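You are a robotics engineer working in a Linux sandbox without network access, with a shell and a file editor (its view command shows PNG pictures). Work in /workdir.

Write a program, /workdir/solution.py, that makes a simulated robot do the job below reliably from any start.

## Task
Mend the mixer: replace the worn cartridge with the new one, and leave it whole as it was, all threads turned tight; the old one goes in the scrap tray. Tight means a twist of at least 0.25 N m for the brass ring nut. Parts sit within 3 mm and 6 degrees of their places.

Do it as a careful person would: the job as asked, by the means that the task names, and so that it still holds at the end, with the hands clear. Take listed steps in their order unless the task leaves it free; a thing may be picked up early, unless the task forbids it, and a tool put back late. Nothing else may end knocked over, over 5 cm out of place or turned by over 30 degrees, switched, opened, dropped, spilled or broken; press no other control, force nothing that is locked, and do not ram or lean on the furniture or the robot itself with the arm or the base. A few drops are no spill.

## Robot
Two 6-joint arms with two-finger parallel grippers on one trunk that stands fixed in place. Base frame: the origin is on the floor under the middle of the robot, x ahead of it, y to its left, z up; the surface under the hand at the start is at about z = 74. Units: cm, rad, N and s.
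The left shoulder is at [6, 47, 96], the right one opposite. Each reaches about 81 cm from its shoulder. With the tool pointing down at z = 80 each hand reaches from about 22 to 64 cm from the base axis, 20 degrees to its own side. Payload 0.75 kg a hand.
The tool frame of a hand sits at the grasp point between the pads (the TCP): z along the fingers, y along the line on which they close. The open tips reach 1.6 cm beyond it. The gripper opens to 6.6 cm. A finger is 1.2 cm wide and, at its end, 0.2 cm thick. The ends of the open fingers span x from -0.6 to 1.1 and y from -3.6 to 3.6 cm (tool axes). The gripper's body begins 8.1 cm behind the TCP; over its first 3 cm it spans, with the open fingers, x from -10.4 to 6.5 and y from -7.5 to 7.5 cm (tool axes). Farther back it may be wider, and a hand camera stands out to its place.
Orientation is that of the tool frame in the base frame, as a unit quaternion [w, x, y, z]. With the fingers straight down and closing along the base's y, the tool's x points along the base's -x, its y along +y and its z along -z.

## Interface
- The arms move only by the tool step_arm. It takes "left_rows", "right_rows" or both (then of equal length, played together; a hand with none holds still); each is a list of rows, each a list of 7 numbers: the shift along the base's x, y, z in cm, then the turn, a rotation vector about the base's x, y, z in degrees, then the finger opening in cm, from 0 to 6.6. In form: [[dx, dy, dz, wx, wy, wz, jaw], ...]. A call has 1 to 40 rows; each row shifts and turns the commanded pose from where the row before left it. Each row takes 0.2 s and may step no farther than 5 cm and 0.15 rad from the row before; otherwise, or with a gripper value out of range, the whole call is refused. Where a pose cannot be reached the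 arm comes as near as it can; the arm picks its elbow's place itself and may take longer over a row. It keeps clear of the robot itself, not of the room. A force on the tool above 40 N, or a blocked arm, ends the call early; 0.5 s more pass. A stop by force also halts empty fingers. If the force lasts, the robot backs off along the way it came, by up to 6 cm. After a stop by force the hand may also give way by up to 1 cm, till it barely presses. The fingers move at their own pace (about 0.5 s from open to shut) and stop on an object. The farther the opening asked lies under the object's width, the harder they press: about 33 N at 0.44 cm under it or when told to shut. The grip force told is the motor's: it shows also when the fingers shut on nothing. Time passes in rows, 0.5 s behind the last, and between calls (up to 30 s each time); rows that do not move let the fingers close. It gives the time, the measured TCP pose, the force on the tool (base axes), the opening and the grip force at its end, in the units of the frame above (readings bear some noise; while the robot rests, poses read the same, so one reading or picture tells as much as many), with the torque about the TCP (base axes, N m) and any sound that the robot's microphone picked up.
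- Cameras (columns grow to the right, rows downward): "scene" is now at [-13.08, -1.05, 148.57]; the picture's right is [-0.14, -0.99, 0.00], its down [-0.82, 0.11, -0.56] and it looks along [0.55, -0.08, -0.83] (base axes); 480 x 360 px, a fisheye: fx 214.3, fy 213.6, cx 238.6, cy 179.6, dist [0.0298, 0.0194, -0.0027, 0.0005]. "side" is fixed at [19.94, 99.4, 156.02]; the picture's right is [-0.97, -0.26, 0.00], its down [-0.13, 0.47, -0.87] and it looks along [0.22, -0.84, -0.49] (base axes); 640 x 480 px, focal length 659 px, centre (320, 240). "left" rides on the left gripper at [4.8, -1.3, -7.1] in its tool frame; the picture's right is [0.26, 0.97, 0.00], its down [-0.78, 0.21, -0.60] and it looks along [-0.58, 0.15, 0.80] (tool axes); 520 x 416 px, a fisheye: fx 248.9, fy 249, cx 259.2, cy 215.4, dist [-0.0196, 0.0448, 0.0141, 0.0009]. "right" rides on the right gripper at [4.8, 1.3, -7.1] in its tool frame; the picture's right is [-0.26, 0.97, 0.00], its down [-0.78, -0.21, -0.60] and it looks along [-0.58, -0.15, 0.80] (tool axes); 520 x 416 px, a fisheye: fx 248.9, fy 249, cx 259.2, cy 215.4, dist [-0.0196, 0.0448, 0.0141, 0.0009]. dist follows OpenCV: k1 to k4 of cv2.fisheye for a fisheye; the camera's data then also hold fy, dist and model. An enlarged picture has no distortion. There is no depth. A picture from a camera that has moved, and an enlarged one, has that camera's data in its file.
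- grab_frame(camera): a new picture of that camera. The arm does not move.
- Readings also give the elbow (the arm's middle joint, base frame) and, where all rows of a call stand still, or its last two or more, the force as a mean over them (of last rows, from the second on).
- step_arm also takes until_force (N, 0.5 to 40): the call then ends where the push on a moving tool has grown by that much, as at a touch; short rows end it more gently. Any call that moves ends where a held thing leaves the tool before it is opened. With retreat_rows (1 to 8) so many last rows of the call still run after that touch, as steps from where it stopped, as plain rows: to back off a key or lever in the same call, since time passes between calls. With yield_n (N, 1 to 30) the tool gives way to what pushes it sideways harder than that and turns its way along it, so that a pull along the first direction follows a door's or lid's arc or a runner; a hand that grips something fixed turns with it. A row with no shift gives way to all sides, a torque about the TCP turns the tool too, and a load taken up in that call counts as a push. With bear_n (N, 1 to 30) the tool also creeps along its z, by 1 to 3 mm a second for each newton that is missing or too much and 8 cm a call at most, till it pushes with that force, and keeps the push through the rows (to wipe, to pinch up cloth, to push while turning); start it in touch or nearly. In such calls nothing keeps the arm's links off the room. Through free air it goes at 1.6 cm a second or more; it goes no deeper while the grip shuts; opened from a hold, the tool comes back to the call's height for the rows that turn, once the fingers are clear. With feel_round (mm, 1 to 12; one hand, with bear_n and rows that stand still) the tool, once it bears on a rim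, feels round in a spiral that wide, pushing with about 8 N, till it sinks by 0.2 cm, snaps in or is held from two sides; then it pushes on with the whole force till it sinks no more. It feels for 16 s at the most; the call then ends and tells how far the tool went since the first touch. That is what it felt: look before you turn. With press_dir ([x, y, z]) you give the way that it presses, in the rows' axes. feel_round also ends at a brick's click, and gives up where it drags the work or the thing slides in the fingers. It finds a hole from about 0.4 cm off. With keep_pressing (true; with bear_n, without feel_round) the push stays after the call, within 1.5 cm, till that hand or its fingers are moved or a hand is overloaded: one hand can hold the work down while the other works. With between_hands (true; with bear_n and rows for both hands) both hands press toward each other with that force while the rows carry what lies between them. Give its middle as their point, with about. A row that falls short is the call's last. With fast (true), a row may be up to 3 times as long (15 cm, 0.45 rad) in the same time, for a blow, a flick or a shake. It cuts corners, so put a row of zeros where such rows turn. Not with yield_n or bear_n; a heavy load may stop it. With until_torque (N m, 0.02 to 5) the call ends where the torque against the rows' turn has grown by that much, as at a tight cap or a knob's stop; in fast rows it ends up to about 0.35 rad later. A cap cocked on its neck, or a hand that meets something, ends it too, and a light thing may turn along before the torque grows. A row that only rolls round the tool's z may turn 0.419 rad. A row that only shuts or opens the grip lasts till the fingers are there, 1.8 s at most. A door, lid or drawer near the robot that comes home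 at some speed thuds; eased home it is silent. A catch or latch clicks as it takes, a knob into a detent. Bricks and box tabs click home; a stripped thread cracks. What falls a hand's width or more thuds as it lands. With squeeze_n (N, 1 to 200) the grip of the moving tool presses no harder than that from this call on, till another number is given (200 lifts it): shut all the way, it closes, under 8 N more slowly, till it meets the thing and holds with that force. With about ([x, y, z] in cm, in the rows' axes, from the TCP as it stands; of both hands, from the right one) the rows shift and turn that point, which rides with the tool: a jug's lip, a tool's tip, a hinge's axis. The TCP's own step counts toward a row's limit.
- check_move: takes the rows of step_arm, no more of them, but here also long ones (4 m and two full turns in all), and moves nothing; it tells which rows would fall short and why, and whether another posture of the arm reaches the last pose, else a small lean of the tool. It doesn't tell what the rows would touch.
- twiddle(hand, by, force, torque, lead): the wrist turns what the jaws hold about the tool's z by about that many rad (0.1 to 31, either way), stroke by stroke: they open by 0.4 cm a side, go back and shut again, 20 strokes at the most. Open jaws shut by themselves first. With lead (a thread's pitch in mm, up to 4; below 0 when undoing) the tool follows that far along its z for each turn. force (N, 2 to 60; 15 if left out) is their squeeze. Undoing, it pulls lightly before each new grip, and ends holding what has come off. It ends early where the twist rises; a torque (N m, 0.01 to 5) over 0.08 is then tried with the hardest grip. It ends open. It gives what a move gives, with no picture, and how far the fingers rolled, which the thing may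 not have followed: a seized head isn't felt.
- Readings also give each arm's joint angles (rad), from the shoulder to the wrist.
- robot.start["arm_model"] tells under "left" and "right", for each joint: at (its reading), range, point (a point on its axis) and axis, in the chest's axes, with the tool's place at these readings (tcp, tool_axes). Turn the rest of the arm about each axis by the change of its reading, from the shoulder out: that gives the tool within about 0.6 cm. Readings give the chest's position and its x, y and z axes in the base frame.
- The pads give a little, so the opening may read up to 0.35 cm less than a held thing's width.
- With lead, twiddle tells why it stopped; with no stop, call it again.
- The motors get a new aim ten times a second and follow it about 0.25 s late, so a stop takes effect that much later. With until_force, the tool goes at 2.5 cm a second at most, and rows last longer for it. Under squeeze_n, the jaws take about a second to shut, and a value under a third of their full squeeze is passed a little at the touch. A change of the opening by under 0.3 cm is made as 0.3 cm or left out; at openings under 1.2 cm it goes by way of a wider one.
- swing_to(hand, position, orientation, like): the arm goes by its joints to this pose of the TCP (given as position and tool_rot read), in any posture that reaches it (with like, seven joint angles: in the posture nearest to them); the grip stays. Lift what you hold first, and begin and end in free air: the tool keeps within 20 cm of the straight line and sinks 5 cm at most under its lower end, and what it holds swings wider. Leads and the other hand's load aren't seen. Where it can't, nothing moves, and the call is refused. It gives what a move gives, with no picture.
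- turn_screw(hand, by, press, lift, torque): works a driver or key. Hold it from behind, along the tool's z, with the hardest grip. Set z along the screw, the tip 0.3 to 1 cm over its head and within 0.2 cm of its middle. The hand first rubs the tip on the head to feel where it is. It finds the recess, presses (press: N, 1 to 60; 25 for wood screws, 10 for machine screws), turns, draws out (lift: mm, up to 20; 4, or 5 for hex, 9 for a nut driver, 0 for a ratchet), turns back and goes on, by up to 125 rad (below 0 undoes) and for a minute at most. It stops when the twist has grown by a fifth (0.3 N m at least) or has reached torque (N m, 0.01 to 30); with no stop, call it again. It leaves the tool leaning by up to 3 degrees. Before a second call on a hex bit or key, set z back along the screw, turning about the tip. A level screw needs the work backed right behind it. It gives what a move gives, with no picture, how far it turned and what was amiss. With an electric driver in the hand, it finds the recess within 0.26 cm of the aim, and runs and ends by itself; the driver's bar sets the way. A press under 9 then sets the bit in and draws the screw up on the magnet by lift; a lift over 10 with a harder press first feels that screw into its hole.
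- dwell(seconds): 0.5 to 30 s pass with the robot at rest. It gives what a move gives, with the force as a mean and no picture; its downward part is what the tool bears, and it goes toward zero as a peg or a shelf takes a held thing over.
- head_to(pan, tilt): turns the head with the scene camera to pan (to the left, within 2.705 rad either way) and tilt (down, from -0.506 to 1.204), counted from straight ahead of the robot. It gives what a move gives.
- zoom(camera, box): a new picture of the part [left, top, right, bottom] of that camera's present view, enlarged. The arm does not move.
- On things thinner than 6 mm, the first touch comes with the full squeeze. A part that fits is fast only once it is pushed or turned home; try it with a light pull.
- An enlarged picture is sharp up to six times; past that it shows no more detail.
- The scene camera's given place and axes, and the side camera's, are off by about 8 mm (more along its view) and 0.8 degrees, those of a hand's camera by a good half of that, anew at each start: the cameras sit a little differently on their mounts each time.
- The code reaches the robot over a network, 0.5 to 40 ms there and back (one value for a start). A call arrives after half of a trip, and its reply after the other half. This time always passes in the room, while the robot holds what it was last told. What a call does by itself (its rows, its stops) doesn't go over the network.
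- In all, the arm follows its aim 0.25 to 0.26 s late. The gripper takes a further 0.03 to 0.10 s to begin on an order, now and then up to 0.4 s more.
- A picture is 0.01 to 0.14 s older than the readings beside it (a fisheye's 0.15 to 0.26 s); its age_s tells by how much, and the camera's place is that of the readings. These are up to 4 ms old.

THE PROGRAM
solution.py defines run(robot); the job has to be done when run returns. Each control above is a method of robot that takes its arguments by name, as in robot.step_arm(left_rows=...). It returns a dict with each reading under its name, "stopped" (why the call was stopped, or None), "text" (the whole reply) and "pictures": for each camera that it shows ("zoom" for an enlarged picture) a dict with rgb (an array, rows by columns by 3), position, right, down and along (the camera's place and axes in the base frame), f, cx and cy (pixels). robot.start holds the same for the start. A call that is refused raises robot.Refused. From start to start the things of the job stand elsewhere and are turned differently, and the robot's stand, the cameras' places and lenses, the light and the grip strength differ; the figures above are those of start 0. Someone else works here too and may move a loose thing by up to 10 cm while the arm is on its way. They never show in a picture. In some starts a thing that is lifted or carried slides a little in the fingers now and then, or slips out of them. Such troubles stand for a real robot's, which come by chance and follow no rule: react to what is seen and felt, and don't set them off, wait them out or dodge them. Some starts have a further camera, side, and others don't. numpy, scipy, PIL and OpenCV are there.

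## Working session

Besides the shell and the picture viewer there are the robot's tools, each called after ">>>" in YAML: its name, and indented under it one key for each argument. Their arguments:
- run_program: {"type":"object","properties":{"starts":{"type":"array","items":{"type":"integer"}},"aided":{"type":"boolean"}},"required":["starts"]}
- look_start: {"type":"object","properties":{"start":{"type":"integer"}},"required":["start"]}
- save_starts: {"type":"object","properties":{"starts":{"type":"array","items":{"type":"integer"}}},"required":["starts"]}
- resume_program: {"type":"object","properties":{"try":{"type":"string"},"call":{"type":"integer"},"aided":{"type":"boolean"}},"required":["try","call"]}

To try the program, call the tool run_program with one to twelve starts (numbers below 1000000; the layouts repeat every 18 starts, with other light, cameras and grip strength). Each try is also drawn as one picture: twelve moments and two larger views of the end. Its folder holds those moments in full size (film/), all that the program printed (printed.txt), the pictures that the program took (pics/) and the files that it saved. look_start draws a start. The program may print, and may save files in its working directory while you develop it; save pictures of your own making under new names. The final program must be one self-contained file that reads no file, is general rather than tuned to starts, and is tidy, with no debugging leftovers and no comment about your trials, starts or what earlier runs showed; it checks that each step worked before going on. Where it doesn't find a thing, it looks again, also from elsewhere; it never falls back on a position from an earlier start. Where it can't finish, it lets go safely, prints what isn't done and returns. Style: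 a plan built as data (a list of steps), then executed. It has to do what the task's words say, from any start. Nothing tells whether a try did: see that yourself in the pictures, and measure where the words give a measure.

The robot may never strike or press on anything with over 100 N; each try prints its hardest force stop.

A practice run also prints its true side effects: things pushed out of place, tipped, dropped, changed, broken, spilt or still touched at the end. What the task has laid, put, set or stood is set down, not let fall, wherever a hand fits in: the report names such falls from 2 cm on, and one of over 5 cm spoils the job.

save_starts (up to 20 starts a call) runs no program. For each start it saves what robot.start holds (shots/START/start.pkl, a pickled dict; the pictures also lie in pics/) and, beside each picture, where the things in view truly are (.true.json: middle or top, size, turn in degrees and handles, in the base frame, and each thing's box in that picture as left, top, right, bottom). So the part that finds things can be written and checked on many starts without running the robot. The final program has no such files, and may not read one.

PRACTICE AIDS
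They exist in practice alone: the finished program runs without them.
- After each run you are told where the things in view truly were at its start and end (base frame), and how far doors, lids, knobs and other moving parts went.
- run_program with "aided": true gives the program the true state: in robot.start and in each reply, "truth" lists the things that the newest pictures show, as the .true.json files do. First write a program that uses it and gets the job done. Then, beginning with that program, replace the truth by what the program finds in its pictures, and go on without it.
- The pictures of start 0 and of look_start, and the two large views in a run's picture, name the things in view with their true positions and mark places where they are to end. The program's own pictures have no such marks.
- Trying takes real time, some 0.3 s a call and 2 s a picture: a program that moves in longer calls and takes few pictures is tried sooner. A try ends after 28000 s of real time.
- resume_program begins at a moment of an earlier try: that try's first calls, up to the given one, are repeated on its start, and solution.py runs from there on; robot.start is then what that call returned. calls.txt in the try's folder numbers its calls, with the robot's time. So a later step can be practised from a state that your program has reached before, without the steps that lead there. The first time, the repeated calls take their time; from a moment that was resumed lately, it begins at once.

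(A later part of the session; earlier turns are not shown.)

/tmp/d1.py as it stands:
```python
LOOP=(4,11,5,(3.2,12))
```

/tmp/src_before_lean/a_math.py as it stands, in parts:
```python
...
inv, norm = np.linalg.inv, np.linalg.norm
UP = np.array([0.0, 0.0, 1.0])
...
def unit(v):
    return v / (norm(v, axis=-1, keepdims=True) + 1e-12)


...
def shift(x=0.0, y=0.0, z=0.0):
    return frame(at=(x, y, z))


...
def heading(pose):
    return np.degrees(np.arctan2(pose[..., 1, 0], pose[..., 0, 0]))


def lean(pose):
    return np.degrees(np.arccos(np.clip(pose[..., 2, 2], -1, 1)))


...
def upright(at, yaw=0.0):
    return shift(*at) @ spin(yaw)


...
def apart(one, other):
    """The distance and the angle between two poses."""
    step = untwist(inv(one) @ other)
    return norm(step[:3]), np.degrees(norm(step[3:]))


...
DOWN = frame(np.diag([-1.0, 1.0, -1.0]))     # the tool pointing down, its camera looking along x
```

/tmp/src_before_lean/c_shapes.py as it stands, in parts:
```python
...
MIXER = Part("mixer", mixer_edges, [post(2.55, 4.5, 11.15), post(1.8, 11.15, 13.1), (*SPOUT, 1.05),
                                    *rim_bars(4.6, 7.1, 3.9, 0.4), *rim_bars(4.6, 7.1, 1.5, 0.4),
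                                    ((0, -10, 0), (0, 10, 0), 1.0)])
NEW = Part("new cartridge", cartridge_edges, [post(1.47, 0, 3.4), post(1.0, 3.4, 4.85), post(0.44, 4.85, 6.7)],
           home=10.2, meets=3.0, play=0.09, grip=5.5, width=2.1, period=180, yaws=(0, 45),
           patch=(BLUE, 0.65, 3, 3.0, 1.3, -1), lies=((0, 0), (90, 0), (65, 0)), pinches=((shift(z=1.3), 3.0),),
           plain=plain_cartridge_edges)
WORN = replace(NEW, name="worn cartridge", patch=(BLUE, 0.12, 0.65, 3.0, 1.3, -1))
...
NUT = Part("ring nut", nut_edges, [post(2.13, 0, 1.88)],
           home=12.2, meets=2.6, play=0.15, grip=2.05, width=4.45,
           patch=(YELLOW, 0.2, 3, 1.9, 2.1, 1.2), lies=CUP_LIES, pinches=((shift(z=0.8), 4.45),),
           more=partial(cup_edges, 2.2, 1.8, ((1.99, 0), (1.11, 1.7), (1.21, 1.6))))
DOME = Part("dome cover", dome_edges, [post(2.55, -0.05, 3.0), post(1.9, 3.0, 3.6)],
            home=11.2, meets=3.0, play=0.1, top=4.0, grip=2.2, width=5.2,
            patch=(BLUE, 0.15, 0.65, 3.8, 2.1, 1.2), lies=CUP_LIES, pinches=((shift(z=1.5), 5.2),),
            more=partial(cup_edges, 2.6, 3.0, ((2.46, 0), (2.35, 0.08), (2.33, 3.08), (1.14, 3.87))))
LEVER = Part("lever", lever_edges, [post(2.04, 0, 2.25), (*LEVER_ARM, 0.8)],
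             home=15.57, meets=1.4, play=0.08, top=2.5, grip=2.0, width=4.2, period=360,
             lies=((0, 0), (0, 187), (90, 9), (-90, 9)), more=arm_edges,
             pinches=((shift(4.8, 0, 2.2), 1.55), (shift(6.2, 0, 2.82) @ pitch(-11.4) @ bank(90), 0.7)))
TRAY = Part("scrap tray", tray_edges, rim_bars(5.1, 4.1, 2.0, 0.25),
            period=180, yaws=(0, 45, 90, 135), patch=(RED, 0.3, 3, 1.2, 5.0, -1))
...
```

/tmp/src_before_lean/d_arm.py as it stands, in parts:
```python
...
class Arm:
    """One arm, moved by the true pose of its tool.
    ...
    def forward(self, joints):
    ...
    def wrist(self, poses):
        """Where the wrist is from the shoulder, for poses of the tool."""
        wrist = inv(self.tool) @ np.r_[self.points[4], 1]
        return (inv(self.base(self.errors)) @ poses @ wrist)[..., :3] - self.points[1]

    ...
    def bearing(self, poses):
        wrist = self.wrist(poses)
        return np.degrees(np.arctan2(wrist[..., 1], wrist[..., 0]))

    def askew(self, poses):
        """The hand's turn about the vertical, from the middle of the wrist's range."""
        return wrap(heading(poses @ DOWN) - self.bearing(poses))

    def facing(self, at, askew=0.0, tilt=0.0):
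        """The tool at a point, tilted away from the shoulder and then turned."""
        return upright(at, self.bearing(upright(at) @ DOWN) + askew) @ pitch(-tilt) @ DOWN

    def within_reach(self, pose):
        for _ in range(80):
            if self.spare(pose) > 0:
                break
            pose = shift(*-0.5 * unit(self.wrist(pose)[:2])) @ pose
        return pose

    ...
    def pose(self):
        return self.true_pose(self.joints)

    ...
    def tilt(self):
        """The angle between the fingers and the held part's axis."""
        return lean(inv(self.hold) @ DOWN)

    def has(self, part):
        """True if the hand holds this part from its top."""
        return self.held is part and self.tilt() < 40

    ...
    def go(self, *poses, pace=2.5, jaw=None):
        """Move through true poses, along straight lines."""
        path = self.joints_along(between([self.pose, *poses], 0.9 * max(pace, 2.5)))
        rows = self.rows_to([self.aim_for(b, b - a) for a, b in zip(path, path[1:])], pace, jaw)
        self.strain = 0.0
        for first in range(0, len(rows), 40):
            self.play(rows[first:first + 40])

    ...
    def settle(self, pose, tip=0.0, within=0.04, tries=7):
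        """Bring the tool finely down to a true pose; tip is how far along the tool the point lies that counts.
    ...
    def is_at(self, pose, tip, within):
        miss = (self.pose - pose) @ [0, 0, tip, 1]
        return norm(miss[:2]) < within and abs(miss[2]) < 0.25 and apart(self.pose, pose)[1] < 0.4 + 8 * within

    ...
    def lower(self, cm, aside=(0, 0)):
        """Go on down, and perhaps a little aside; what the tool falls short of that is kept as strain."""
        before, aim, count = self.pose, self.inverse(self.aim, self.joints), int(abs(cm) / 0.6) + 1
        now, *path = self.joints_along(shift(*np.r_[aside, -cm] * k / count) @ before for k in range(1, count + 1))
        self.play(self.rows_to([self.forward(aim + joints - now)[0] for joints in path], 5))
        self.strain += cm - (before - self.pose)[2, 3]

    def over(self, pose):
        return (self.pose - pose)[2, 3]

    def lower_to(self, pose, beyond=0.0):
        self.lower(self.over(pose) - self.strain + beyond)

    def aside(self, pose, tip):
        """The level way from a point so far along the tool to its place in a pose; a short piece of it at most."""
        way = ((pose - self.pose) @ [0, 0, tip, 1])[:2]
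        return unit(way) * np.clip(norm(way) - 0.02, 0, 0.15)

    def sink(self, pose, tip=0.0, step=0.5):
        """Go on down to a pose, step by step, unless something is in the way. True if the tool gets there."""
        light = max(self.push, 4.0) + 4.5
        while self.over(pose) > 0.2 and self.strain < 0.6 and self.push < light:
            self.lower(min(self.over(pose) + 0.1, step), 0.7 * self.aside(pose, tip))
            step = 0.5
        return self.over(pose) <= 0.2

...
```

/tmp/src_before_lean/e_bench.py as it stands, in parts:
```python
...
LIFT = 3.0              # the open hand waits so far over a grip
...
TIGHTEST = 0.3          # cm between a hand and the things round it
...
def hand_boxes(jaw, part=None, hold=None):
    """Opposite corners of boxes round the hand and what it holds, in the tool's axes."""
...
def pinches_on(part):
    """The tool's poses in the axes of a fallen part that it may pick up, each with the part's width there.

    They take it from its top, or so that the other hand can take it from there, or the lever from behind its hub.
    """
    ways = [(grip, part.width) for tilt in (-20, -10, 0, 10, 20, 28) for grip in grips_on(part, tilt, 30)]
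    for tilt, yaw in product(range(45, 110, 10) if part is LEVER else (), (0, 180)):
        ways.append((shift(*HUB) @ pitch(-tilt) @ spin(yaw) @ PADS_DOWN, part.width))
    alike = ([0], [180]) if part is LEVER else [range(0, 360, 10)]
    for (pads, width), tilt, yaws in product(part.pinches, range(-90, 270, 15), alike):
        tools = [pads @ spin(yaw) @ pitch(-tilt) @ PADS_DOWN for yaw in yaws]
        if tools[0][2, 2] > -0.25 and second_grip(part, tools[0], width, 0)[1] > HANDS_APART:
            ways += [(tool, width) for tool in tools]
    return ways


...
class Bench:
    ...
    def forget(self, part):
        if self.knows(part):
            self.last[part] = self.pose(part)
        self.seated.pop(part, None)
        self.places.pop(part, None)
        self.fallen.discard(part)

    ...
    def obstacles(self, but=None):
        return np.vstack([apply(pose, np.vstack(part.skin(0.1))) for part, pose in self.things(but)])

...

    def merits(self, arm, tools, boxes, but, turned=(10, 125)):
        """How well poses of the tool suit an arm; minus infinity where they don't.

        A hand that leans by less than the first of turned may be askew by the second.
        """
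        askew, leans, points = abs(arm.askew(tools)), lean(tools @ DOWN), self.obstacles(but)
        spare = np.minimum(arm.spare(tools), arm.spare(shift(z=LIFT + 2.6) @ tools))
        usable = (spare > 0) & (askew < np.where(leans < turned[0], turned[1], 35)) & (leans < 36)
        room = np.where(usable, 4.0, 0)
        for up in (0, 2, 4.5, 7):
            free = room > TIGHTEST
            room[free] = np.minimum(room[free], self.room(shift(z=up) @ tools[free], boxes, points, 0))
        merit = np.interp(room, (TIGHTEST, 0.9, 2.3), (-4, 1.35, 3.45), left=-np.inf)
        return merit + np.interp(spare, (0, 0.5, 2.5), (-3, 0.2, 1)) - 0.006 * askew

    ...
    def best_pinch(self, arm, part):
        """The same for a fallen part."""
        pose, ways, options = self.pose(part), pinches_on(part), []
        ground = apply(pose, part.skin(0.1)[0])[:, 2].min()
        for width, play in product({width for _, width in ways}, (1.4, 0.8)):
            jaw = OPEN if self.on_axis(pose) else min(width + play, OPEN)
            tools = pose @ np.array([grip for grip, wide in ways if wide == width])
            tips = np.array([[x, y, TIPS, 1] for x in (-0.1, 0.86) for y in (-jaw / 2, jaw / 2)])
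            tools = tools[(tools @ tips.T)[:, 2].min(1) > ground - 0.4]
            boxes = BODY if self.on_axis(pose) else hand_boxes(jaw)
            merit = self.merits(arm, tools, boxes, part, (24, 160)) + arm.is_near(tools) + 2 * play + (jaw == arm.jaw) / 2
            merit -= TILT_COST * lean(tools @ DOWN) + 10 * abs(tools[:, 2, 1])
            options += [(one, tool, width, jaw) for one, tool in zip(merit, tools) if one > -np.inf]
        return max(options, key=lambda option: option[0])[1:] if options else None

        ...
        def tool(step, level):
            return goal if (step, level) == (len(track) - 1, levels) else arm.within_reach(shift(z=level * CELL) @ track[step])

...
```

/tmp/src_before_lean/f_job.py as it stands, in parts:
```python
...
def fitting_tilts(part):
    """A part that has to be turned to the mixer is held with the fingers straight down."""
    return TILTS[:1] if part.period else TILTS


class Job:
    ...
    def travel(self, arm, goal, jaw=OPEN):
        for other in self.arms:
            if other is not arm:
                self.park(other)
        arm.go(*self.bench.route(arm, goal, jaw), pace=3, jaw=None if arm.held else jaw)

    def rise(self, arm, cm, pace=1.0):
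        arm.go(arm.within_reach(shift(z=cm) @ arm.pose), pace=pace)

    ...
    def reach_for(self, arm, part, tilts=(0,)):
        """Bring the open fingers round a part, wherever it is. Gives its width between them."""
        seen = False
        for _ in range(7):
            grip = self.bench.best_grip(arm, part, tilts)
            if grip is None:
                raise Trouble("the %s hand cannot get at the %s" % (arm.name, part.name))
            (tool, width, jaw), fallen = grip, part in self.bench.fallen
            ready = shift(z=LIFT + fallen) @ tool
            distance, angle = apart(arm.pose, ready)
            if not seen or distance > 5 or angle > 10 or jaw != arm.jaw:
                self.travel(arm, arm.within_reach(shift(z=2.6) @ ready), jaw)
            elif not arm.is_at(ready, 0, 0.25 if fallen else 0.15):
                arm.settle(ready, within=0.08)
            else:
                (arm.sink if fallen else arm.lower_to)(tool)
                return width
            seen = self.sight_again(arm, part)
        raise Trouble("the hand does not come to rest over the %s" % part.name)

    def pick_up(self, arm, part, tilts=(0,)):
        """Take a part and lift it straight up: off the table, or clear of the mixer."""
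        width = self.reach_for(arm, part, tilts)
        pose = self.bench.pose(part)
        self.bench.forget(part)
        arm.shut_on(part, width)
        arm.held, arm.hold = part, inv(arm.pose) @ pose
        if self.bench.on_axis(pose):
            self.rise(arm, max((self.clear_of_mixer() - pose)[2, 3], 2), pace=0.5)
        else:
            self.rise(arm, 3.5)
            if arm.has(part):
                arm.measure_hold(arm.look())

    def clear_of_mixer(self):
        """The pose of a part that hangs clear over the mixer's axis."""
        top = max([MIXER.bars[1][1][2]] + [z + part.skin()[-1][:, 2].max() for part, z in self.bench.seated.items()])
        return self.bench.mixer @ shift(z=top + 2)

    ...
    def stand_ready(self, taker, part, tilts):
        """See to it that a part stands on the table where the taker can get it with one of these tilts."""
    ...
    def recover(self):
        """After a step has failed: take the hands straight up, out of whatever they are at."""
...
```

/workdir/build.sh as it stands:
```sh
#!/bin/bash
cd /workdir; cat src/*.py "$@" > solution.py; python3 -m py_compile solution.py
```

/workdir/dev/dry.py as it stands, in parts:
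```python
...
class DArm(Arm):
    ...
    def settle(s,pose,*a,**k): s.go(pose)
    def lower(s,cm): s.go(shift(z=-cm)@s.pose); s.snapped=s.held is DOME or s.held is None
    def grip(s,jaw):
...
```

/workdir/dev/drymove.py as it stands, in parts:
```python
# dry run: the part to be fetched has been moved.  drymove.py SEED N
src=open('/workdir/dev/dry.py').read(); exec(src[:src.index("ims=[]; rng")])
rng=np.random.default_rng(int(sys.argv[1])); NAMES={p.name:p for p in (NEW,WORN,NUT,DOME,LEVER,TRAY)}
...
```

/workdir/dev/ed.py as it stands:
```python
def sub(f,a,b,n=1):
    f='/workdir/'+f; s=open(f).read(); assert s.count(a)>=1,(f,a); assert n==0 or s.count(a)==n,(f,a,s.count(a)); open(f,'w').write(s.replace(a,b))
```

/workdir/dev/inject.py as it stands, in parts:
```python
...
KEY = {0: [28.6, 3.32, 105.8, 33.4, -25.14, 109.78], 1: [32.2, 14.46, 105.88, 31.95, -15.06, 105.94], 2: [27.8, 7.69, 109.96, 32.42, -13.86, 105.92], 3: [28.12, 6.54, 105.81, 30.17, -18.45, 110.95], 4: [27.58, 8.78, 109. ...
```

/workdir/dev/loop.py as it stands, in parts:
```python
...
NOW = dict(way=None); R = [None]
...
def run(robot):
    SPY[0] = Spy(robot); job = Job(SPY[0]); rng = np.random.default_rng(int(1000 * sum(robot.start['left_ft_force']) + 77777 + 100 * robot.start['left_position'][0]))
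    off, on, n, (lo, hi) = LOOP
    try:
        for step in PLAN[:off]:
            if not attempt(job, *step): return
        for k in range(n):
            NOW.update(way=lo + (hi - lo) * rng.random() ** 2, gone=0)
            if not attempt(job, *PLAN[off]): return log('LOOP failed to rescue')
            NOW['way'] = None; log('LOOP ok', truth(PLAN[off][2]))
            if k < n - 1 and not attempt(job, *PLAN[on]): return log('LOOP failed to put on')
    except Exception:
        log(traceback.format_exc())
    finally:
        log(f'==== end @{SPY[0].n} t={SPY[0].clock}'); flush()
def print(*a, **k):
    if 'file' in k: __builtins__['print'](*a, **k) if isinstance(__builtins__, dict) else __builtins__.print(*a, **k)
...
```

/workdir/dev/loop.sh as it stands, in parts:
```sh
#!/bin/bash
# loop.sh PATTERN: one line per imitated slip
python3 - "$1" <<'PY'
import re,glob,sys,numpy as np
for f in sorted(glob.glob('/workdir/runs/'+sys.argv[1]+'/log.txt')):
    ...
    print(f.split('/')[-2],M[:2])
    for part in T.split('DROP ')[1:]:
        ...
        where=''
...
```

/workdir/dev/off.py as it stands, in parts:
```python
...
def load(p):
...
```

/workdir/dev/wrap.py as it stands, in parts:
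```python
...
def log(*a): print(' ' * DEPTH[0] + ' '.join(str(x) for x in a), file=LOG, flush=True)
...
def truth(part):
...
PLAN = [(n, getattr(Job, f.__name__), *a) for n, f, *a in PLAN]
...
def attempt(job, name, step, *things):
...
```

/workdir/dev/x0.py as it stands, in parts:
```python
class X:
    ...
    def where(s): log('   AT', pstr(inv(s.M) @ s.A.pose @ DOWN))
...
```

```bash
cd /workdir && cat > /tmp/e.py <<'EOF'
exec(open('dev/ed.py').read())
sub('src/d_arm.py','''    def askew(self, poses):''','''    def can_bend(self, poses, roll):
        """Whether the wrist is well within its range in poses of the tool, and rolled by less than so many degrees."""
        wrist, (upper, fore) = self.wrist(poses), norm(np.diff(self.points[[1, 2, 4]], axis=0), axis=1)
        far, round_about = norm(wrist, axis=-1), np.radians(self.bearing(poses))
        slope = np.arcsin(wrist[..., 2] / far) - np.arccos(np.minimum((fore ** 2 + far ** 2 - upper ** 2) / (2 * fore * far), 1))
        forearm = np.stack([np.cos(slope) * np.cos(round_about), np.cos(slope) * np.sin(round_about), np.sin(slope)], -1)
        x, y, z = np.einsum("...i,...ij->j...", forearm, poses[..., :3, :3])
        return (abs(np.degrees(np.arccos(z)) - 63) < 53) & (np.degrees(np.arctan2(abs(y), -x)) < roll)

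    def askew(self, poses):''')
sub('src/d_arm.py','self.tilt() < 40','self.tilt() < 46')
sub('src/d_arm.py','''    def sink(self, pose, tip=0.0, step=0.5):
        """Go on down to a pose, step by step, unless something is in the way. True if the tool gets there."""
        light = max(self.push, 4.0) + 4.5
        while self.over(pose) > 0.2 and self.strain < 0.6 and self.push < light:
            self.lower(min(self.over(pose) + 0.1, step), 0.7 * self.aside(pose, tip))
''','''    def sink(self, pose, tip=0.0, step=0.5, way=UP):
        """Go on down to a pose, step by step, unless something is in the way. True if the tool gets there."""
        light, slant = max(self.push, 4.0) + 4.5, way / way[2]
        while self.over(pose) > 0.2 and self.strain < 0.6 and self.push < light:
            cm = min(self.over(pose) + 0.1, step)
            self.lower(cm, 0.7 * self.aside(shift(*slant * self.over(pose)) @ pose, tip) - cm * slant[:2])
''')
sub('src/e_bench.py','''for tilt in (-20, -10, 0, 10, 20, 28) for grip''','''for tilt in range(-40, 41, 10) for grip''')
sub('src/e_bench.py','''range(45, 110, 10)''','''range(50, 110, 10)''')
sub('src/e_bench.py','''    def merits(self, arm, tools, boxes, but, turned=(10, 125)):
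        """How well poses of the tool suit an arm; minus infinity where they don't.

        A hand that leans by less than the first of turned may be askew by the second.
        """
        askew, leans, points = abs(arm.askew(tools)), lean(tools @ DOWN), self.obstacles(but)
        spare = np.minimum(arm.spare(tools), arm.spare(shift(z=LIFT + 2.6) @ tools))
        usable = (spare > 0) & (askew < np.where(leans < turned[0], turned[1], 35)) & (leans < 36)
        room = np.where(usable, 4.0, 0)
        for up in (0, 2, 4.5, 7):
            free = room > TIGHTEST
            room[free] = np.minimum(room[free], self.room(shift(z=up) @ tools[free], boxes, points, 0))
''','''    def merits(self, arm, tools, boxes, but, roll=125, slanting=False):
        """How well poses of the tool suit an arm that comes from above, or along its fingers; minus infinity if not."""
        def backed(cm):
            return tools @ shift(z=-cm) if slanting else shift(z=cm) @ tools
        askew, leans, points = abs(arm.askew(tools)), lean(tools @ DOWN), self.obstacles(but)
        spare = np.minimum(arm.spare(tools), arm.spare(backed(LIFT + 2.6)))
        room = np.where((spare > 0) & (leans < 43) & arm.can_bend(tools, roll) & arm.can_bend(backed(7), roll + 5), 4.0, 0)
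        for cm in (0, 2, 4.5, 7):
            free = room > TIGHTEST
            room[free] = np.minimum(room[free], self.room(backed(cm)[free], boxes, points, 0))
''')
sub('src/e_bench.py','''(0, 0.5, 2.5), (-3, 0.2, 1)) - 0.006 * askew''','''(0, 0.5, 2.5), (-3, 0.2, 1)) - askew * (0.006 + 0.002 * leans)''')
sub('src/e_bench.py','''self.merits(arm, tools, boxes, part, (24, 160))''','''self.merits(arm, tools, boxes, part, 160, True)''')
sub('src/f_job.py','''            ready = shift(z=LIFT + fallen) @ tool
            distance, angle = apart(arm.pose, ready)
            if not seen or distance > 5 or angle > 10 or jaw != arm.jaw:
                self.travel(arm, arm.within_reach(shift(z=2.6) @ ready), jaw)
            elif not arm.is_at(ready, 0, 0.25 if fallen else 0.15):
                arm.settle(ready, within=0.08)
            else:
                (arm.sink if fallen else arm.lower_to)(tool)
                return width
''','''            way = -tool[:3, 2] if fallen else UP
            ready = shift(*way * (LIFT + fallen)) @ tool
            distance, angle = apart(arm.pose, ready)
            if not seen or distance > 5 or angle > 10 or jaw != arm.jaw:
                self.travel(arm, arm.within_reach(shift(*2.6 * way) @ ready), jaw)
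            elif fallen and (distance > 0.7 or angle > 3):
                arm.go(ready, pace=1)
            elif fallen:
                arm.sink(tool, way=way)
                return width
            elif not arm.is_at(ready, 0, 0.15):
                arm.settle(ready, within=0.08)
            else:
                arm.lower_to(tool)
                return width
''')
sub('src/f_job.py','''        pose = self.bench.pose(part)
        self.bench.forget(part)
''','''        pose, way = self.bench.pose(part), -arm.pose[:3, 2] if part in self.bench.fallen else UP
        self.bench.forget(part)
''')
sub('src/f_job.py','''            self.rise(arm, 3.5)
            if arm.has''','''            self.rise(arm, 3.5, way=way)
            if arm.has''')
sub('src/f_job.py','''    def rise(self, arm, cm, pace=1.0):
        arm.go(arm.within_reach(shift(z=cm) @ arm.pose), pace=pace)''','''    def rise(self, arm, cm, pace=1.0, way=UP):
        arm.go(arm.within_reach(shift(*cm * way) @ arm.pose), pace=pace)''')
sub('dev/dry.py','def lower(s,cm): s.go(shift(z=-cm)@s.pose)','def lower(s,cm,aside=(0,0)): s.go(shift(*aside,-cm)@s.pose)')
EOF
python3 /tmp/e.py; python3 - <<'EOF'
exec(open('/workdir/dev/off.py').read())
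class R: pass
r=R(); r.start=pickle.load(open('/workdir/shots/0/start.pkl','rb')); a=Arm(r,'right'); rng=np.random.default_rng(0); n=0
for k in range(400):
    q=np.radians([rng.uniform(-30,90),rng.uniform(0,60),rng.uniform(30,120),rng.uniform(-90,90),rng.uniform(1,125),rng.uniform(-175,175)])
    n+= a.can_bend(a.forward(q)[0],140)!=((abs(np.degrees(q[4])-63)<53)&(abs(np.degrees(q[5]))<140))
print(n)
EOF
export OMP_NUM_THREADS=1 OPENBLAS_NUM_THREADS=1; (timeout 560 python3 dev/drymove.py 1 200 > /tmp/a.txt 2>&1 &  timeout 560 python3 dev/dryfall.py 1 80 > /tmp/b.txt 2>&1; wait); grep "FAIL\|bad\|Error\| L\[" /tmp/a.txt | cut -c1-150; wc -l < /tmp/b.txt; grep -c " ok" /tmp/b.txt; grep -v " ok$" /tmp/b.txt | cut -c1-130
```

```text
0
11 L 17 ring  [11.8 18.6] gap11.1 1s FAIL the right hand cannot get at the ring nut
118 L 17 ring  [16.1  6.1] gap8.9 1s FAIL the right hand cannot get at the ring nut
127 L 17 ring  [16.1  6.7] gap8.9 1s FAIL the right hand cannot get at the ring nut
bad 3
64
47
8 ring  (0, 0) [ 53. -15.] gap3.4 8s FAIL the right hand cannot get at the ring nut
2 dome  (90, 0) [52. -1.] gap1.2 4s FAIL the right hand cannot get at the dome cover
3 worn  (0, 0) [ 58. -22.] gap3.8 16s (take worn r1.0) r:worn(49,4) t40 r2.6 FAIL the right arm finds no free way
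13 dome  (180, 0) [ 47. -20.] gap1.2 3s FAIL the right hand cannot get at the dome cover
2 lever (-90, 9) [ 52. -11.] gap4.6 0s FAIL the right hand cannot get at the lever
16 lever (-90, 9) [48.  1.] gap2.1 0s FAIL the right hand cannot get at the lever
0 lever (90, 9) [ 53. -28.] gap1.0 0s FAIL the right hand cannot get at the lever
4 dome  (90, 0) [ 51. -14.] gap1.2 3s FAIL the right hand cannot get at the dome cover
17 worn  (90, 0) [55. -8.] gap0.5 8s FAIL the right hand cannot get at the worn cartridge
15 lever (90, 9) [ 49. -30.] gap4.7 0s FAIL the right hand cannot get at the lever
2 ring  (180, 0) [ 53. -16.] gap7.3 7s FAIL the right hand cannot get at the ring nut
7 worn  (90, 0) [ 34. -17.] gap0.8 6s FAIL the right hand cannot get at the worn cartridge
13 worn  (90, 0) [38.  7.] gap3.3 17s L[ 68.  44.  77. -38.  35. 208.] L[ 67.  49.  73. -38.  34. 207.] L[ 66.  50.  72. -38.  34.
16 worn  (90, 0) [55. -4.] gap0.6 11s FAIL the right hand cannot get at the worn cartridge
15 lever (90, 9) [42. -8.] gap2.5 0s FAIL the right hand cannot get at the lever
7 worn  (65, 0) [ 44. -25.] gap0.6 7s FAIL the right hand cannot get at the worn cartridge
14 worn  (65, 0) [ 46. -28.] gap1.1 9s FAIL the right hand cannot get at the worn cartridge
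```

```bash
cd /workdir && cat > /tmp/e.py <<'EOF'
exec(open('dev/ed.py').read())
s=open('src/d_arm.py').read()
a=s.index('    def can_bend'); b=s.index('    def facing')
s=s[:a]+'''    def forearm(self, poses):
        """The forearm's direction in the tool's axes."""
        wrist, (upper, fore) = self.wrist(poses), norm(np.diff(self.points[[1, 2, 4]], axis=0), axis=1)
        far, bearing = norm(wrist, axis=-1), np.radians(self.bearing(poses))
        cos = np.minimum((fore ** 2 + far ** 2 - upper ** 2) / (2 * fore * far), 1)
        slope = np.arcsin(wrist[..., 2] / far) - np.arccos(cos)
        way = np.stack([np.cos(bearing), np.sin(bearing), np.tan(slope)], -1)
        return np.einsum("...i,...ij->j...", unit(way), poses[..., :3, :3])

    def askew(self, poses):
        """The hand's roll from the middle of the wrist's range."""
        x, y, _ = self.forearm(poses)
        return np.degrees(np.arctan2(-y, -x))

    def can_bend(self, poses, roll):
        """Whether the wrist is well within its range, and rolled by less than so many degrees."""
        return (abs(np.degrees(np.arccos(self.forearm(poses)[2])) - 63) < 53) & (abs(self.askew(poses)) < roll)

'''+s[b:]
open('src/d_arm.py','w').write(s)
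EOF
python3 /tmp/e.py; python3 - <<'EOF'
exec(open('/workdir/dev/off.py').read())
class R: pass
r=R(); r.start=pickle.load(open('/workdir/shots/0/start.pkl','rb')); a=Arm(r,'right')
print([round(float(a.askew(a.facing((40,-10,80),k,t))),1) for k,t in ((0,0),(50,0),(-120,0),(20,25),(0,28))])
EOF
dev/dry2.sh | cut -c1-200
```

```text
[-0.0, 50.0, -120.0, 43.2, -0.0]
0 17s q3 39 room 1.1 top 21 r:leve(30,-27) t0 r2.0 r:dome(47,-2) t15 r2.2 r:ring(35,6) t15 r2.8 r:worn(35,-6) t0 r1.6 r:new (28,4) t28 r2.4
1 29s q3 37 room 1.2 top 21 r:leve(31,3) t0 r2.3 r:dome(27,-20) t0 r2.5 r:ring(49,-1) t15 r1.8 r:worn(28,-3) t0 r2.4 l:worn(44,26) t0 r1.6 l:new (28,-3) t0 r2.3
2 26s q3 40 room 1.6 top 19 r:leve(34,2) t0 r3.0 r:dome(30,-17) t0 r2.1 r:ring(30,-7) t0 r2.2 r:worn(28,-1) t0 r2.3 l:worn(52,14) t0 r2.0 l:new (28,-1) t0 r2.4
3 27s q3 41 room 1.5 top 19 r:leve(35,-24) t0 r2.6 r:dome(40,-2) t0 r2.8 r:ring(34,-8) t0 r2.1 r:worn(34,3) t0 r2.5 l:worn(56,18) t0 r1.7 l:new (34,3) t0 r3.1
4 18s q3 38 room 1.2 top 21 r:leve(30,-22) t0 r2.0 r:dome(30,-9) t0 r2.3 r:ring(32,9) t15 r2.3 r:worn(40,0) t0 r2.3 l:worn(48,8) t0 r2.0
5 24s q3 38 room 1.2 top 21 r:leve(30,2) t0 r2.1 r:dome(27,-19) t0 r2.3 r:ring(40,7) t15 r2.1 r:worn(27,-4) t0 r2.6 l:worn(46,16) t0 r2.2 l:new (27,-4) t0 r2.8
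6 26s q3 16 room 1.5 top 19 <q3 [ 16.  41.  53.  62.  69.  76.  82.  87.  91.  96. 100. 103. 106. 109. 111. 113. 115. 116. 117.] [ 27.  44. 106.]> r:leve(40,-8) t0 r2.8 r:dome(34,-32) t0 r2.5 r:ring(3
7 10s q3 30 room 0.5 top 21 r:leve(30,-27) t0 r2.0 r:dome(45,0) t15 r2.5 r:ring(36,11) t28 r2.8 r:worn(34,-1) t0 r1.6 (take ring r1.8)
8 25s q3 41 room 1.6 top 19 r:leve(35,0) t0 r2.3 r:dome(30,-22) t0 r2.1 r:ring(30,-6) t0 r2.4 r:worn(30,5) t0 r2.6 l:worn(40,26) t0 r1.7 l:new (30,5) t15 r2.2
9 24s q3 40 room 1.5 top 19 r:leve(39,-6) t0 r2.4 r:dome(35,-29) t0 r2.9 r:ring(35,-15) t0 r2.6 r:worn(35,1) t0 r3.4 l:worn(50,10) t0 r0.7 r:new (35,1) t15 r3.4
10 17s q3 32 room 1.4 top 19 r:leve(30,-17) t0 r2.0 r:dome(33,4) t0 r2.4 r:ring(29,-11) t0 r0.8 r:worn(28,8) t0 r1.8 l:worn(34,16) t0 r1.9 (take ring r0.8)
11 21s q3 36 room 1.0 top 21 r:leve(36,3) t0 r2.4 r:dome(27,-24) t0 r2.3 r:ring(46,0) t15 r2.4 r:worn(31,-3) t0 r2.4 l:worn(38,27) t0 r1.6
12 29s q3 27 room 1.6 top 19 r:leve(30,-34) t0 r2.6 r:dome(35,-8) t0 r2.7 r:ring(56,-19) t0 r2.4 r:worn(34,-0) t0 r3.2 l:worn(35,11) t0 r1.7
13 18s q3 42 room 1.2 top 21 r:leve(30,-22) t0 r2.0 r:dome(30,-6) t0 r2.4 r:ring(45,3) t15 r2.4 r:worn(29,5) t0 r2.3 l:worn(33,19) t0 r1.6
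14 12s q3 41 room 1.5 top 19 r:leve(44,-7) t0 r2.4 r:dome(30,-34) t0 r2.9 r:ring(32,-13) t0 r2.8 r:worn(34,3) t0 r1.8
15 28s q3 39 room 1.6 top 19 r:leve(34,-27) t0 r2.3 r:dome(39,-6) t0 r2.3 r:ring(34,-13) t0 r2.1 r:worn(37,1) t0 r2.7 l:worn(52,20) t0 r1.7 l:new (37,1) t0 r3.0
16 24s q3 40 room 1.5 top 19 r:leve(40,-3) t0 r2.8 r:dome(35,-27) t0 r2.1 r:ring(35,-11) t0 r2.4 r:worn(35,1) t0 r2.5 l:worn(51,11) t0 r0.9 r:new (35,1) t15 r2.5
17 19s q3 28 room 0.5 top 21 r:leve(34,-1) t0 r2.2 r:dome(30,-22) t0 r2.1 r:ring(60,-8) t28 r1.8 r:worn(28,4) t0 r2.8 l:worn(44,7) t0 r1.8 (take ring r2.0)
```

```bash
cd /workdir; echo "
RESUME=('/workdir/runs/048_start228/ck310.pkl',10)" > /tmp/d1.py; ./build.sh dev/wrap.py /tmp/d1.py; sed -n 310,311p runs/048_start228/calls.txt; grep "#310 " runs/048_start228/log.txt | cut -c1-80
```

```text
310 509.1 s zoom
311 512.9 s step_arm
```

>>> resume_program:
  try: "048_start228"
  call: 310
  aided: true

```text
start 228: the program ran to its end; ended at 871 s after 207 calls; force stops 0; side effects: none; picture: runs/051_start228/film.png
truly, at the start (base frame, cm): new cartridge middle [49.9, -7.1, 77.4], turned 0.0 degrees; dome cover middle [42.0, -22.0, 87.2], turned -125.0 degrees; mixer lever middle [44.6, -23.8, 91.4], turned -125.0 degrees; scrap tray top [35.3, 11.3, 74.4], turned -78.0 degrees; scrap tray middle [35.3, 11.3, 75.2], turned -78.0 degrees
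truly, at the end (base frame, cm): new cartridge middle [42.0, -22.0, 87.6], turned 55.0 degrees; brass ring nut middle [52.7, -27.6, 75.0], turned -46.0 degrees; dome cover middle [35.2, -8.5, 76.0], turned -105.0 degrees; mixer lever middle [33.5, -34.6, 75.9], turned -105.0 degrees; worn cartridge middle [35.1, 11.2, 77.8], turned -75.0 degrees; scrap tray top [35.3, 11.3, 74.4], turned -78.0 degrees; scrap tray middle [35.3, 11.3, 75.2], turned -78.0 degrees
screw the ring nut on: the right hand cannot get at the ring nut
screw the ring nut on: the right hand cannot get at the ring nut
screw the ring nut on: the right hand cannot get at the ring nut
screw the ring nut on: the right hand cannot get at the ring nut
screw the ring nut on: the right hand cannot get at the ring nut
screw the ring nut on: the right hand cannot get at the ring nut
FAILED screw the ring nut on
```

```bash
cd /workdir && cat > dev/ck.py <<'EOF'
exec(open('/workdir/dev/off.py').read())
PARTS = {p.name: p for p in (MIXER, NEW, WORN, NUT, DOME, LEVER, TRAY)}
def restored(path):
    class U(pickle.Unpickler):
        def persistent_load(s, i): return None if i == 'robot' else PARTS[i]
    d = U(open(path, 'rb')).load()
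    def make(cls, dd): o = cls.__new__(cls); o.__dict__.update(dd); return o
    job = make(Job, d['job']); job.arms = [make(Arm, a) for a in d['arms']]; job.main = job.arms[0]; job.bench = make(Bench, d['bench'])
    return job
EOF
cat > /tmp/t1.py <<'EOF'
exec(open('/workdir/dev/ck.py').read())
J=restored('/workdir/runs/048_start228/ck310.pkl'); B=J.bench; a=J.main
pose=B.places[NUT]=upright((52.7,-28.25,74)); B.fallen.add(NUT); print((inv(B.mixer)@pose)[:3,3])
ways=[g for g,w in pinches_on(NUT)]; tools=pose@np.array(ways); tools=tools[lean(tools@DOWN)<43]
pts=B.obstacles(NUT); boxes=hand_boxes(5.25)
room=np.array([B.room(tools@shift(z=-c),boxes,pts,0) for c in (0,2,4.5,7)]).T
for k in np.argsort(-room.min(1))[:14]:
    t=tools[k]; print(room[k],'z',(inv(B.mixer)@t)[:3,2],'camside up',t[2,0].round(1),'spare',a.spare(t).round(1),a.spare(t@shift(z=-5.6)).round(1),'q5',np.degrees(np.arccos(a.forearm(t)[2])).round(),'roll',a.askew(t).round())
EOF
python3 /tmp/t1.py
```

```text
[11.94  1.62  0.  ]
[2.35 2.91 3.28 2.96] z [-0.11 -0.63 -0.77] camside up -0.6 spare -4.2 -6.4 q5 124.0 roll -158.0
[1.46 2.43 1.93 1.44] z [-0.27 -0.58 -0.77] camside up -0.6 spare -4.8 -7.2 q5 126.0 roll -172.0
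[1.29 1.35 2.5  3.64] z [ 0.06 -0.64 -0.77] camside up -0.6 spare -2.9 -4.8 q5 120.0 roll -145.0
[1.02 1.74 1.93 2.64] z [-0.09 -0.49 -0.87] camside up -0.5 spare -0.8 -2.4 q5 104.0 roll -161.0
[0.6  1.15 1.29 1.23] z [ 0.06 -0.64 -0.77] camside up 0.6 spare -3.5 -5.3 q5 119.0 roll 35.0
[0.53 0.63 2.02 3.11] z [ 0.04 -0.5  -0.87] camside up -0.5 spare 0.2 -1.1 q5 97.0 roll -150.0
[0.22 0.84 0.84 1.29] z [-0.21 -0.45 -0.87] camside up -0.5 spare -1.4 -3.1 q5 109.0 roll -173.0
[0.2  0.33 1.65 2.76] z [ 0.22 -0.6  -0.77] camside up -0.6 spare -1.0 -2.4 q5 103.0 roll -139.0
[0.16 1.16 1.16 1.18] z [-0.41 -0.49 -0.77] camside up -0.6 spare -4.8 -7.1 q5 126.0 roll 173.0
[0.  0.  0.  0.1] z [ 0.49 -0.41 -0.77] camside up 0.6 spare 3.6 3.8 q5 77.0 roll 53.0
[0.   0.13 1.07 2.41] z [ 0.22 -0.6  -0.77] camside up 0.6 spare -1.6 -2.9 q5 103.0 roll 41.0
[0.   0.   0.69 1.93] z [ 0.37 -0.53 -0.77] camside up 0.6 spare 0.8 0.2 q5 90.0 roll 47.0
[0. 0. 0. 0.] z [ 0.6   0.22 -0.77] camside up 0.6 spare 14.3 18.9 q5 30.0 roll 58.0
[0. 0. 0. 0.] z [ 0.64  0.06 -0.77] camside up 0.6 spare 12.2 15.8 q5 41.0 roll 61.0
```

```bash
cd /workdir && python3 - <<'EOF'
s=open('dev/loop.py').read()
key=[l for l in open('dev/inject.py') if l.startswith('KEY')][0]
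s=s.replace("    off, on, n, (lo, hi) = LOOP\n","""    me = min(KEY, key=lambda k: norm(np.array(KEY[k]) - [*robot.start['left_position'], *robot.start['right_position']]))
    off, on, n, (lo, hi) = LOOP[me]; rng = np.random.default_rng(me + SEED)
""")
s=s.replace("""        for k in range(n):
""","""        for k in range(n * isinstance(on, Part)):
            tilts = fitting_tilts(on)
            try:
                job.stand_ready(job.main, on, tilts); NOW.update(way=lo + (hi - lo) * rng.random() ** 2, gone=0)
                job.pick_up(job.main, on, tilts); job.travel(job.main, job.main.within_reach(job.clear_of_mixer() @ upright((0, 0, 0), heading(inv(job.bench.mixer) @ job.main.pose @ job.main.hold)) @ inv(job.main.hold)))
            except Trouble: job.recover()
            NOW['way'] = None
            if not attempt(job, PLAN[8][0], Job.stand_ready, job.main, on, tilts): return log('LOOP failed to rescue')
            log('LOOP ok', truth(on))
        for k in range(n * (not isinstance(on, Part))):
""")
open('dev/loop.py','w').write(s+key+'SEED = 0\n')
EOF
echo "LOOP={**{k:(4,NEW,4,(3.0,12)) for k in (4,7,10,11,13)},**{k:(5,LEVER,4,(3.0,12)) for k in (0,9)},14:(6,DOME,4,(3.0,12))}" > /tmp/d1.py; ./build.sh dev/wrap.py dev/loop.py /tmp/d1.py; sed -i 's/for part in T.split(.DROP .)\[1:\]:/&/' dev/loop.sh
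```

```text
(no output)
```

>>> run_program:
  starts: [4,7,10,11,13,0,9,14]
  aided: true

```text
start 4: the program ran to its end; ended at 832 s after 455 calls; force stops 0; side effects: none; picture: runs/052_start4/film.png
truly, at the start (base frame, cm): new cartridge middle [33.8, 0.0, 77.4], turned -139.0 degrees; dome cover middle [42.0, -12.0, 87.2], turned -125.0 degrees; mixer lever middle [44.6, -13.8, 91.4], turned -125.0 degrees; scrap tray top [48.1, 7.8, 74.4], turned -122.0 degrees; scrap tray middle [48.1, 7.8, 75.2], turned -122.0 degrees
truly, at the end (base frame, cm): new cartridge middle [35.6, -9.3, 75.5], turned 143.0 degrees; dome cover middle [42.0, -12.0, 87.2], turned -125.0 degrees; mixer lever middle [44.6, -13.8, 91.4], turned -125.0 degrees; scrap tray top [48.1, 7.8, 74.4], turned -122.0 degrees; scrap tray middle [48.1, 7.8, 75.2], turned -122.0 degrees; dome nut middle [56.0, 57.0, 75.0], turned 90.0 degrees

start 7: the program ran to its end; ended at 384 s after 195 calls; force stops 0; side effects: mixer cartridge on the floor; picture: runs/052_start7/film.png
truly, at the start (base frame, cm): new cartridge middle [28.6, -12.2, 77.4], turned -22.0 degrees; dome cover middle [42.0, -17.0, 87.2], turned -125.0 degrees; mixer lever middle [44.6, -18.8, 91.4], turned -125.0 degrees; scrap tray top [33.5, -1.4, 74.4], turned 113.0 degrees; scrap tray middle [33.5, -1.4, 75.2], turned 113.0 degrees; fork grid middle [63.5, -45.5, 75.3], turned 0.0 degrees; tap leaflet middle [61.6, 16.5, 87.3], turned -91.0 degrees; fork grid middle [63.5, -58.0, 75.3], turned 0.0 degrees
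truly, at the end (base frame, cm): new cartridge middle [-20.4, -60.1, 1.5], turned 144.0 degrees; dome cover middle [42.0, -17.0, 87.2], turned -125.0 degrees; mixer lever middle [44.6, -18.8, 91.4], turned -125.0 degrees; scrap tray top [33.5, -1.4, 74.4], turned 113.0 degrees; scrap tray middle [33.5, -1.4, 75.2], turned 113.0 degrees

start 10: the program ran to its end; ended at 367 s after 171 calls; force stops 0; side effects: none; picture: runs/052_start10/film.png
truly, at the start (base frame, cm): new cartridge middle [30.4, -2.9, 77.4], turned -35.0 degrees; dome cover middle [42.0, -7.0, 87.2], turned -125.0 degrees; mixer lever middle [44.6, -8.8, 91.4], turned -125.0 degrees; scrap tray top [33.8, 15.6, 74.4], turned 158.0 degrees; scrap tray middle [33.8, 15.6, 75.2], turned 158.0 degrees
truly, at the end (base frame, cm): new cartridge middle [31.3, -11.8, 75.5], turned -15.0 degrees; dome cover middle [42.0, -7.0, 87.2], turned -125.0 degrees; mixer lever middle [44.6, -8.8, 91.4], turned -125.0 degrees; scrap tray top [33.8, 15.6, 74.4], turned 158.0 degrees; scrap tray middle [33.8, 15.6, 75.2], turned 158.0 degrees

start 11: the program ran to its end; ended at 797 s after 478 calls; force stops 0; side effects: none; picture: runs/052_start11/film.png
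truly, at the start (base frame, cm): new cartridge middle [27.2, 0.8, 77.4], turned -165.0 degrees; dome cover middle [37.0, -12.0, 87.2], turned -125.0 degrees; mixer lever middle [39.6, -13.8, 91.4], turned -125.0 degrees; scrap tray top [38.4, 26.7, 74.4], turned -80.0 degrees; scrap tray middle [38.4, 26.7, 75.2], turned -80.0 degrees; tap leaflet middle [61.6, 10.3, 87.3], turned -75.0 degrees
truly, at the end (base frame, cm): new cartridge middle [31.1, 1.6, 77.4], turned 60.0 degrees; dome cover middle [37.0, -12.0, 87.2], turned -125.0 degrees; mixer lever middle [39.6, -13.8, 91.4], turned -125.0 degrees; worn cartridge middle [37.0, -12.0, 87.6], turned -125.0 degrees; scrap tray top [38.4, 26.7, 74.4], turned -80.0 degrees; scrap tray middle [38.4, 26.7, 75.2], turned -80.0 degrees; tap leaflet middle [61.6, 10.3, 87.3], turned -75.0 degrees; dome nut middle [51.0, 57.0, 75.0], turned 90.0 degrees; ring burr middle [51.0, 64.5, 75.0], turned -90.0 degrees

start 13: the program ran to its end; ended at 685 s after 357 calls; force stops 0; side effects: none; picture: runs/052_start13/film.png
truly, at the start (base frame, cm): new cartridge middle [34.7, 1.6, 77.4], turned -159.0 degrees; dome cover middle [42.0, -12.0, 87.2], turned -125.0 degrees; mixer lever middle [44.6, -13.8, 91.4], turned -125.0 degrees; scrap tray top [32.7, 18.7, 74.4], turned -94.0 degrees; scrap tray middle [32.7, 18.7, 75.2], turned -94.0 degrees
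truly, at the end (base frame, cm): new cartridge middle [35.9, -0.4, 77.4], turned 151.0 degrees; dome cover middle [42.0, -12.0, 87.2], turned -125.0 degrees; mixer lever middle [44.6, -13.8, 91.4], turned -125.0 degrees; scrap tray top [32.7, 18.7, 74.4], turned -94.0 degrees; scrap tray middle [32.7, 18.7, 75.2], turned -94.0 degrees; tap leaflet middle [74.4, 15.0, 87.3], turned -111.0 degrees

start 0: the program ran to its end; ended at 297 s after 163 calls; force stops 0; side effects: mixer lever on the floor; picture: runs/052_start0/film.png
truly, at the start (base frame, cm): new cartridge middle [54.9, -2.7, 77.4], turned 103.0 degrees; dome cover middle [42.0, -17.0, 87.2], turned -125.0 degrees; mixer lever middle [44.6, -18.8, 91.4], turned -125.0 degrees; scrap tray top [35.1, -5.5, 74.4], turned -173.0 degrees; scrap tray middle [35.1, -5.5, 75.2], turned -173.0 degrees
truly, at the end (base frame, cm): new cartridge middle [54.9, -2.7, 77.4], turned 103.0 degrees; brass ring nut middle [42.0, -17.0, 87.2], turned -125.0 degrees; dome cover middle [42.0, -17.0, 87.2], turned -125.0 degrees; mixer lever middle [37.7, -100.1, 1.9], turned -122.0 degrees; worn cartridge middle [42.0, -17.0, 87.6], turned -125.0 degrees; scrap tray top [35.1, -5.5, 74.4], turned -173.0 degrees; scrap tray middle [35.1, -5.5, 75.2], turned -173.0 degrees; tap leaflet middle [75.7, 4.4, 87.3], turned -104.0 degrees; fork grid middle [63.5, -45.5, 75.3], turned 0.0 degrees; dome nut middle [56.0, 52.0, 75.0], turned 90.0 degrees

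start 9: the program ran to its end; ended at 341 s after 199 calls; force stops 0; side effects: none; picture: runs/052_start9/film.png
truly, at the start (base frame, cm): new cartridge middle [47.6, -2.9, 77.4], turned 107.0 degrees; dome cover middle [47.0, -17.0, 87.2], turned -125.0 degrees; mixer lever middle [49.6, -18.8, 91.4], turned -125.0 degrees; scrap tray top [51.5, 9.3, 74.4], turned -88.0 degrees; scrap tray middle [51.5, 9.3, 75.2], turned -88.0 degrees
truly, at the end (base frame, cm): new cartridge middle [47.6, -2.9, 77.4], turned 107.0 degrees; dome cover middle [47.0, -17.0, 87.2], turned -125.0 degrees; mixer lever middle [34.4, -6.1, 75.9], turned 78.0 degrees; worn cartridge middle [47.0, -17.0, 87.6], turned -125.0 degrees; scrap tray top [51.5, 9.3, 74.4], turned -88.0 degrees; scrap tray middle [51.5, 9.3, 75.2], turned -88.0 degrees; tap leaflet middle [69.3, 9.6, 87.3], turned -91.0 degrees

start 14: the program ran to its end; ended at 371 s after 236 calls; force stops 0; side effects: none; picture: runs/052_start14/film.png
truly, at the start (base frame, cm): new cartridge middle [35.8, -7.9, 77.4], turned 76.0 degrees; dome cover middle [42.0, -22.0, 87.2], turned -125.0 degrees; mixer lever middle [44.6, -23.8, 91.4], turned -125.0 degrees; scrap tray top [34.2, 3.1, 74.4], turned 106.0 degrees; dome nut middle [56.0, 47.0, 75.0], turned 90.0 degrees; ring burr middle [56.0, 54.5, 75.0], turned -90.0 degrees; burr shaft middle [55.5, 63.0, 79.8], turned -90.0 degrees
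truly, at the end (base frame, cm): new cartridge middle [35.8, -7.9, 77.4], turned 76.0 degrees; brass ring nut middle [42.0, -22.0, 87.2], turned -125.0 degrees; dome cover middle [44.9, -9.1, 76.0], turned -102.0 degrees; mixer lever middle [33.3, -34.4, 75.9], turned -107.0 degrees; worn cartridge middle [42.0, -22.0, 87.6], turned -125.0 degrees; scrap tray top [34.2, 3.1, 74.4], turned 106.0 degrees; tap leaflet middle [63.6, -3.7, 87.3], turned -94.0 degrees; scrap tray middle [34.2, 3.1, 75.2], turned 106.0 degrees; ring burr middle [56.0, 54.5, 75.0], turned -90.0 degrees
```

```bash
cd /workdir && dev/loop.sh "052_*"
```

```text
052_start0 [ 42. -17.]
   lever 6.7 at (44,-71,-72) yaw 3 tilt 0 best 0.31 FAIL the lever is not seen
052_start10 [42. -7.]
   new cartridge 11.2 at (-6,-10,2) yaw 110 tilt 90 best 0.48 FAIL the right hand cannot get at the new cartridge
052_start11 [ 37. -12.]
   new cartridge 3.1  best  OK 
   new cartridge 5.2 at (-9,4,2) yaw -65 tilt 90 best 0.49 hand_over OK the fingers did not close on the new cartridge
   new cartridge 6.3 at (-7,7,2) yaw -60 tilt 90 best 0.56 hand_over OK the fingers did not close on the new cartridge
   new cartridge 3.0  best  OK 
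052_start13 [ 42. -12.]
   new cartridge 9.7 at (-13,3,2) yaw 55 tilt 90 best 0.46 hand_over OK 
   new cartridge 9.6 at (-11,6,3) yaw -85 tilt 0 best 0.43 OK 
   new cartridge 8.9 at (-11,6,3) yaw -84 tilt 0 best 0.47 OK 
   new cartridge 3.6 at (-12,6,3) yaw -84 tilt 0 best 0.46 OK 
052_start14 [ 42. -22.]
   dome cover 9.2 at (-7,13,2) yaw 23 tilt 0 best 0.68 OK 
   dome cover 4.2 at (-7,13,2) yaw 23 tilt 0 best 0.71 OK 
   dome cover 7.4 at (-7,15,2) yaw 23 tilt 0 best 0.68 OK 
   dome cover 9.7 at (-5,12,2) yaw 23 tilt 0 best 0.69 OK 
052_start4 [ 42. -12.]
   new cartridge 11.0 at (-12,-4,2) yaw -112 tilt 90 best 0.46 hand_over OK 
   new cartridge 5.4 at (-9,-3,2) yaw 111 tilt 90 best 0.47 hand_over OK 
   new cartridge 11.6 at (-7,-1,2) yaw -92 tilt 90 best 0.46 FAIL the right hand cannot get at the new cartridge
052_start7 [ 42. -17.]
   new cartridge 6.5 at (-26,-71,-72) yaw -91 tilt 90 best 0.00 FAIL the new cartridge is not seen
052_start9 [ 47. -17.]
   lever 9.8 at (-13,9,2) yaw 97 tilt 0 best 0.72 OK 
   lever 3.7 at (-15,8,2) yaw 114 tilt 0 best 0.70 OK 
   lever 6.3 at (-17,8,2) yaw 162 tilt 0 best 0.71 OK 
   lever 8.4 at (-17,2,2) yaw -157 tilt 0 best 0.70 OK 
```

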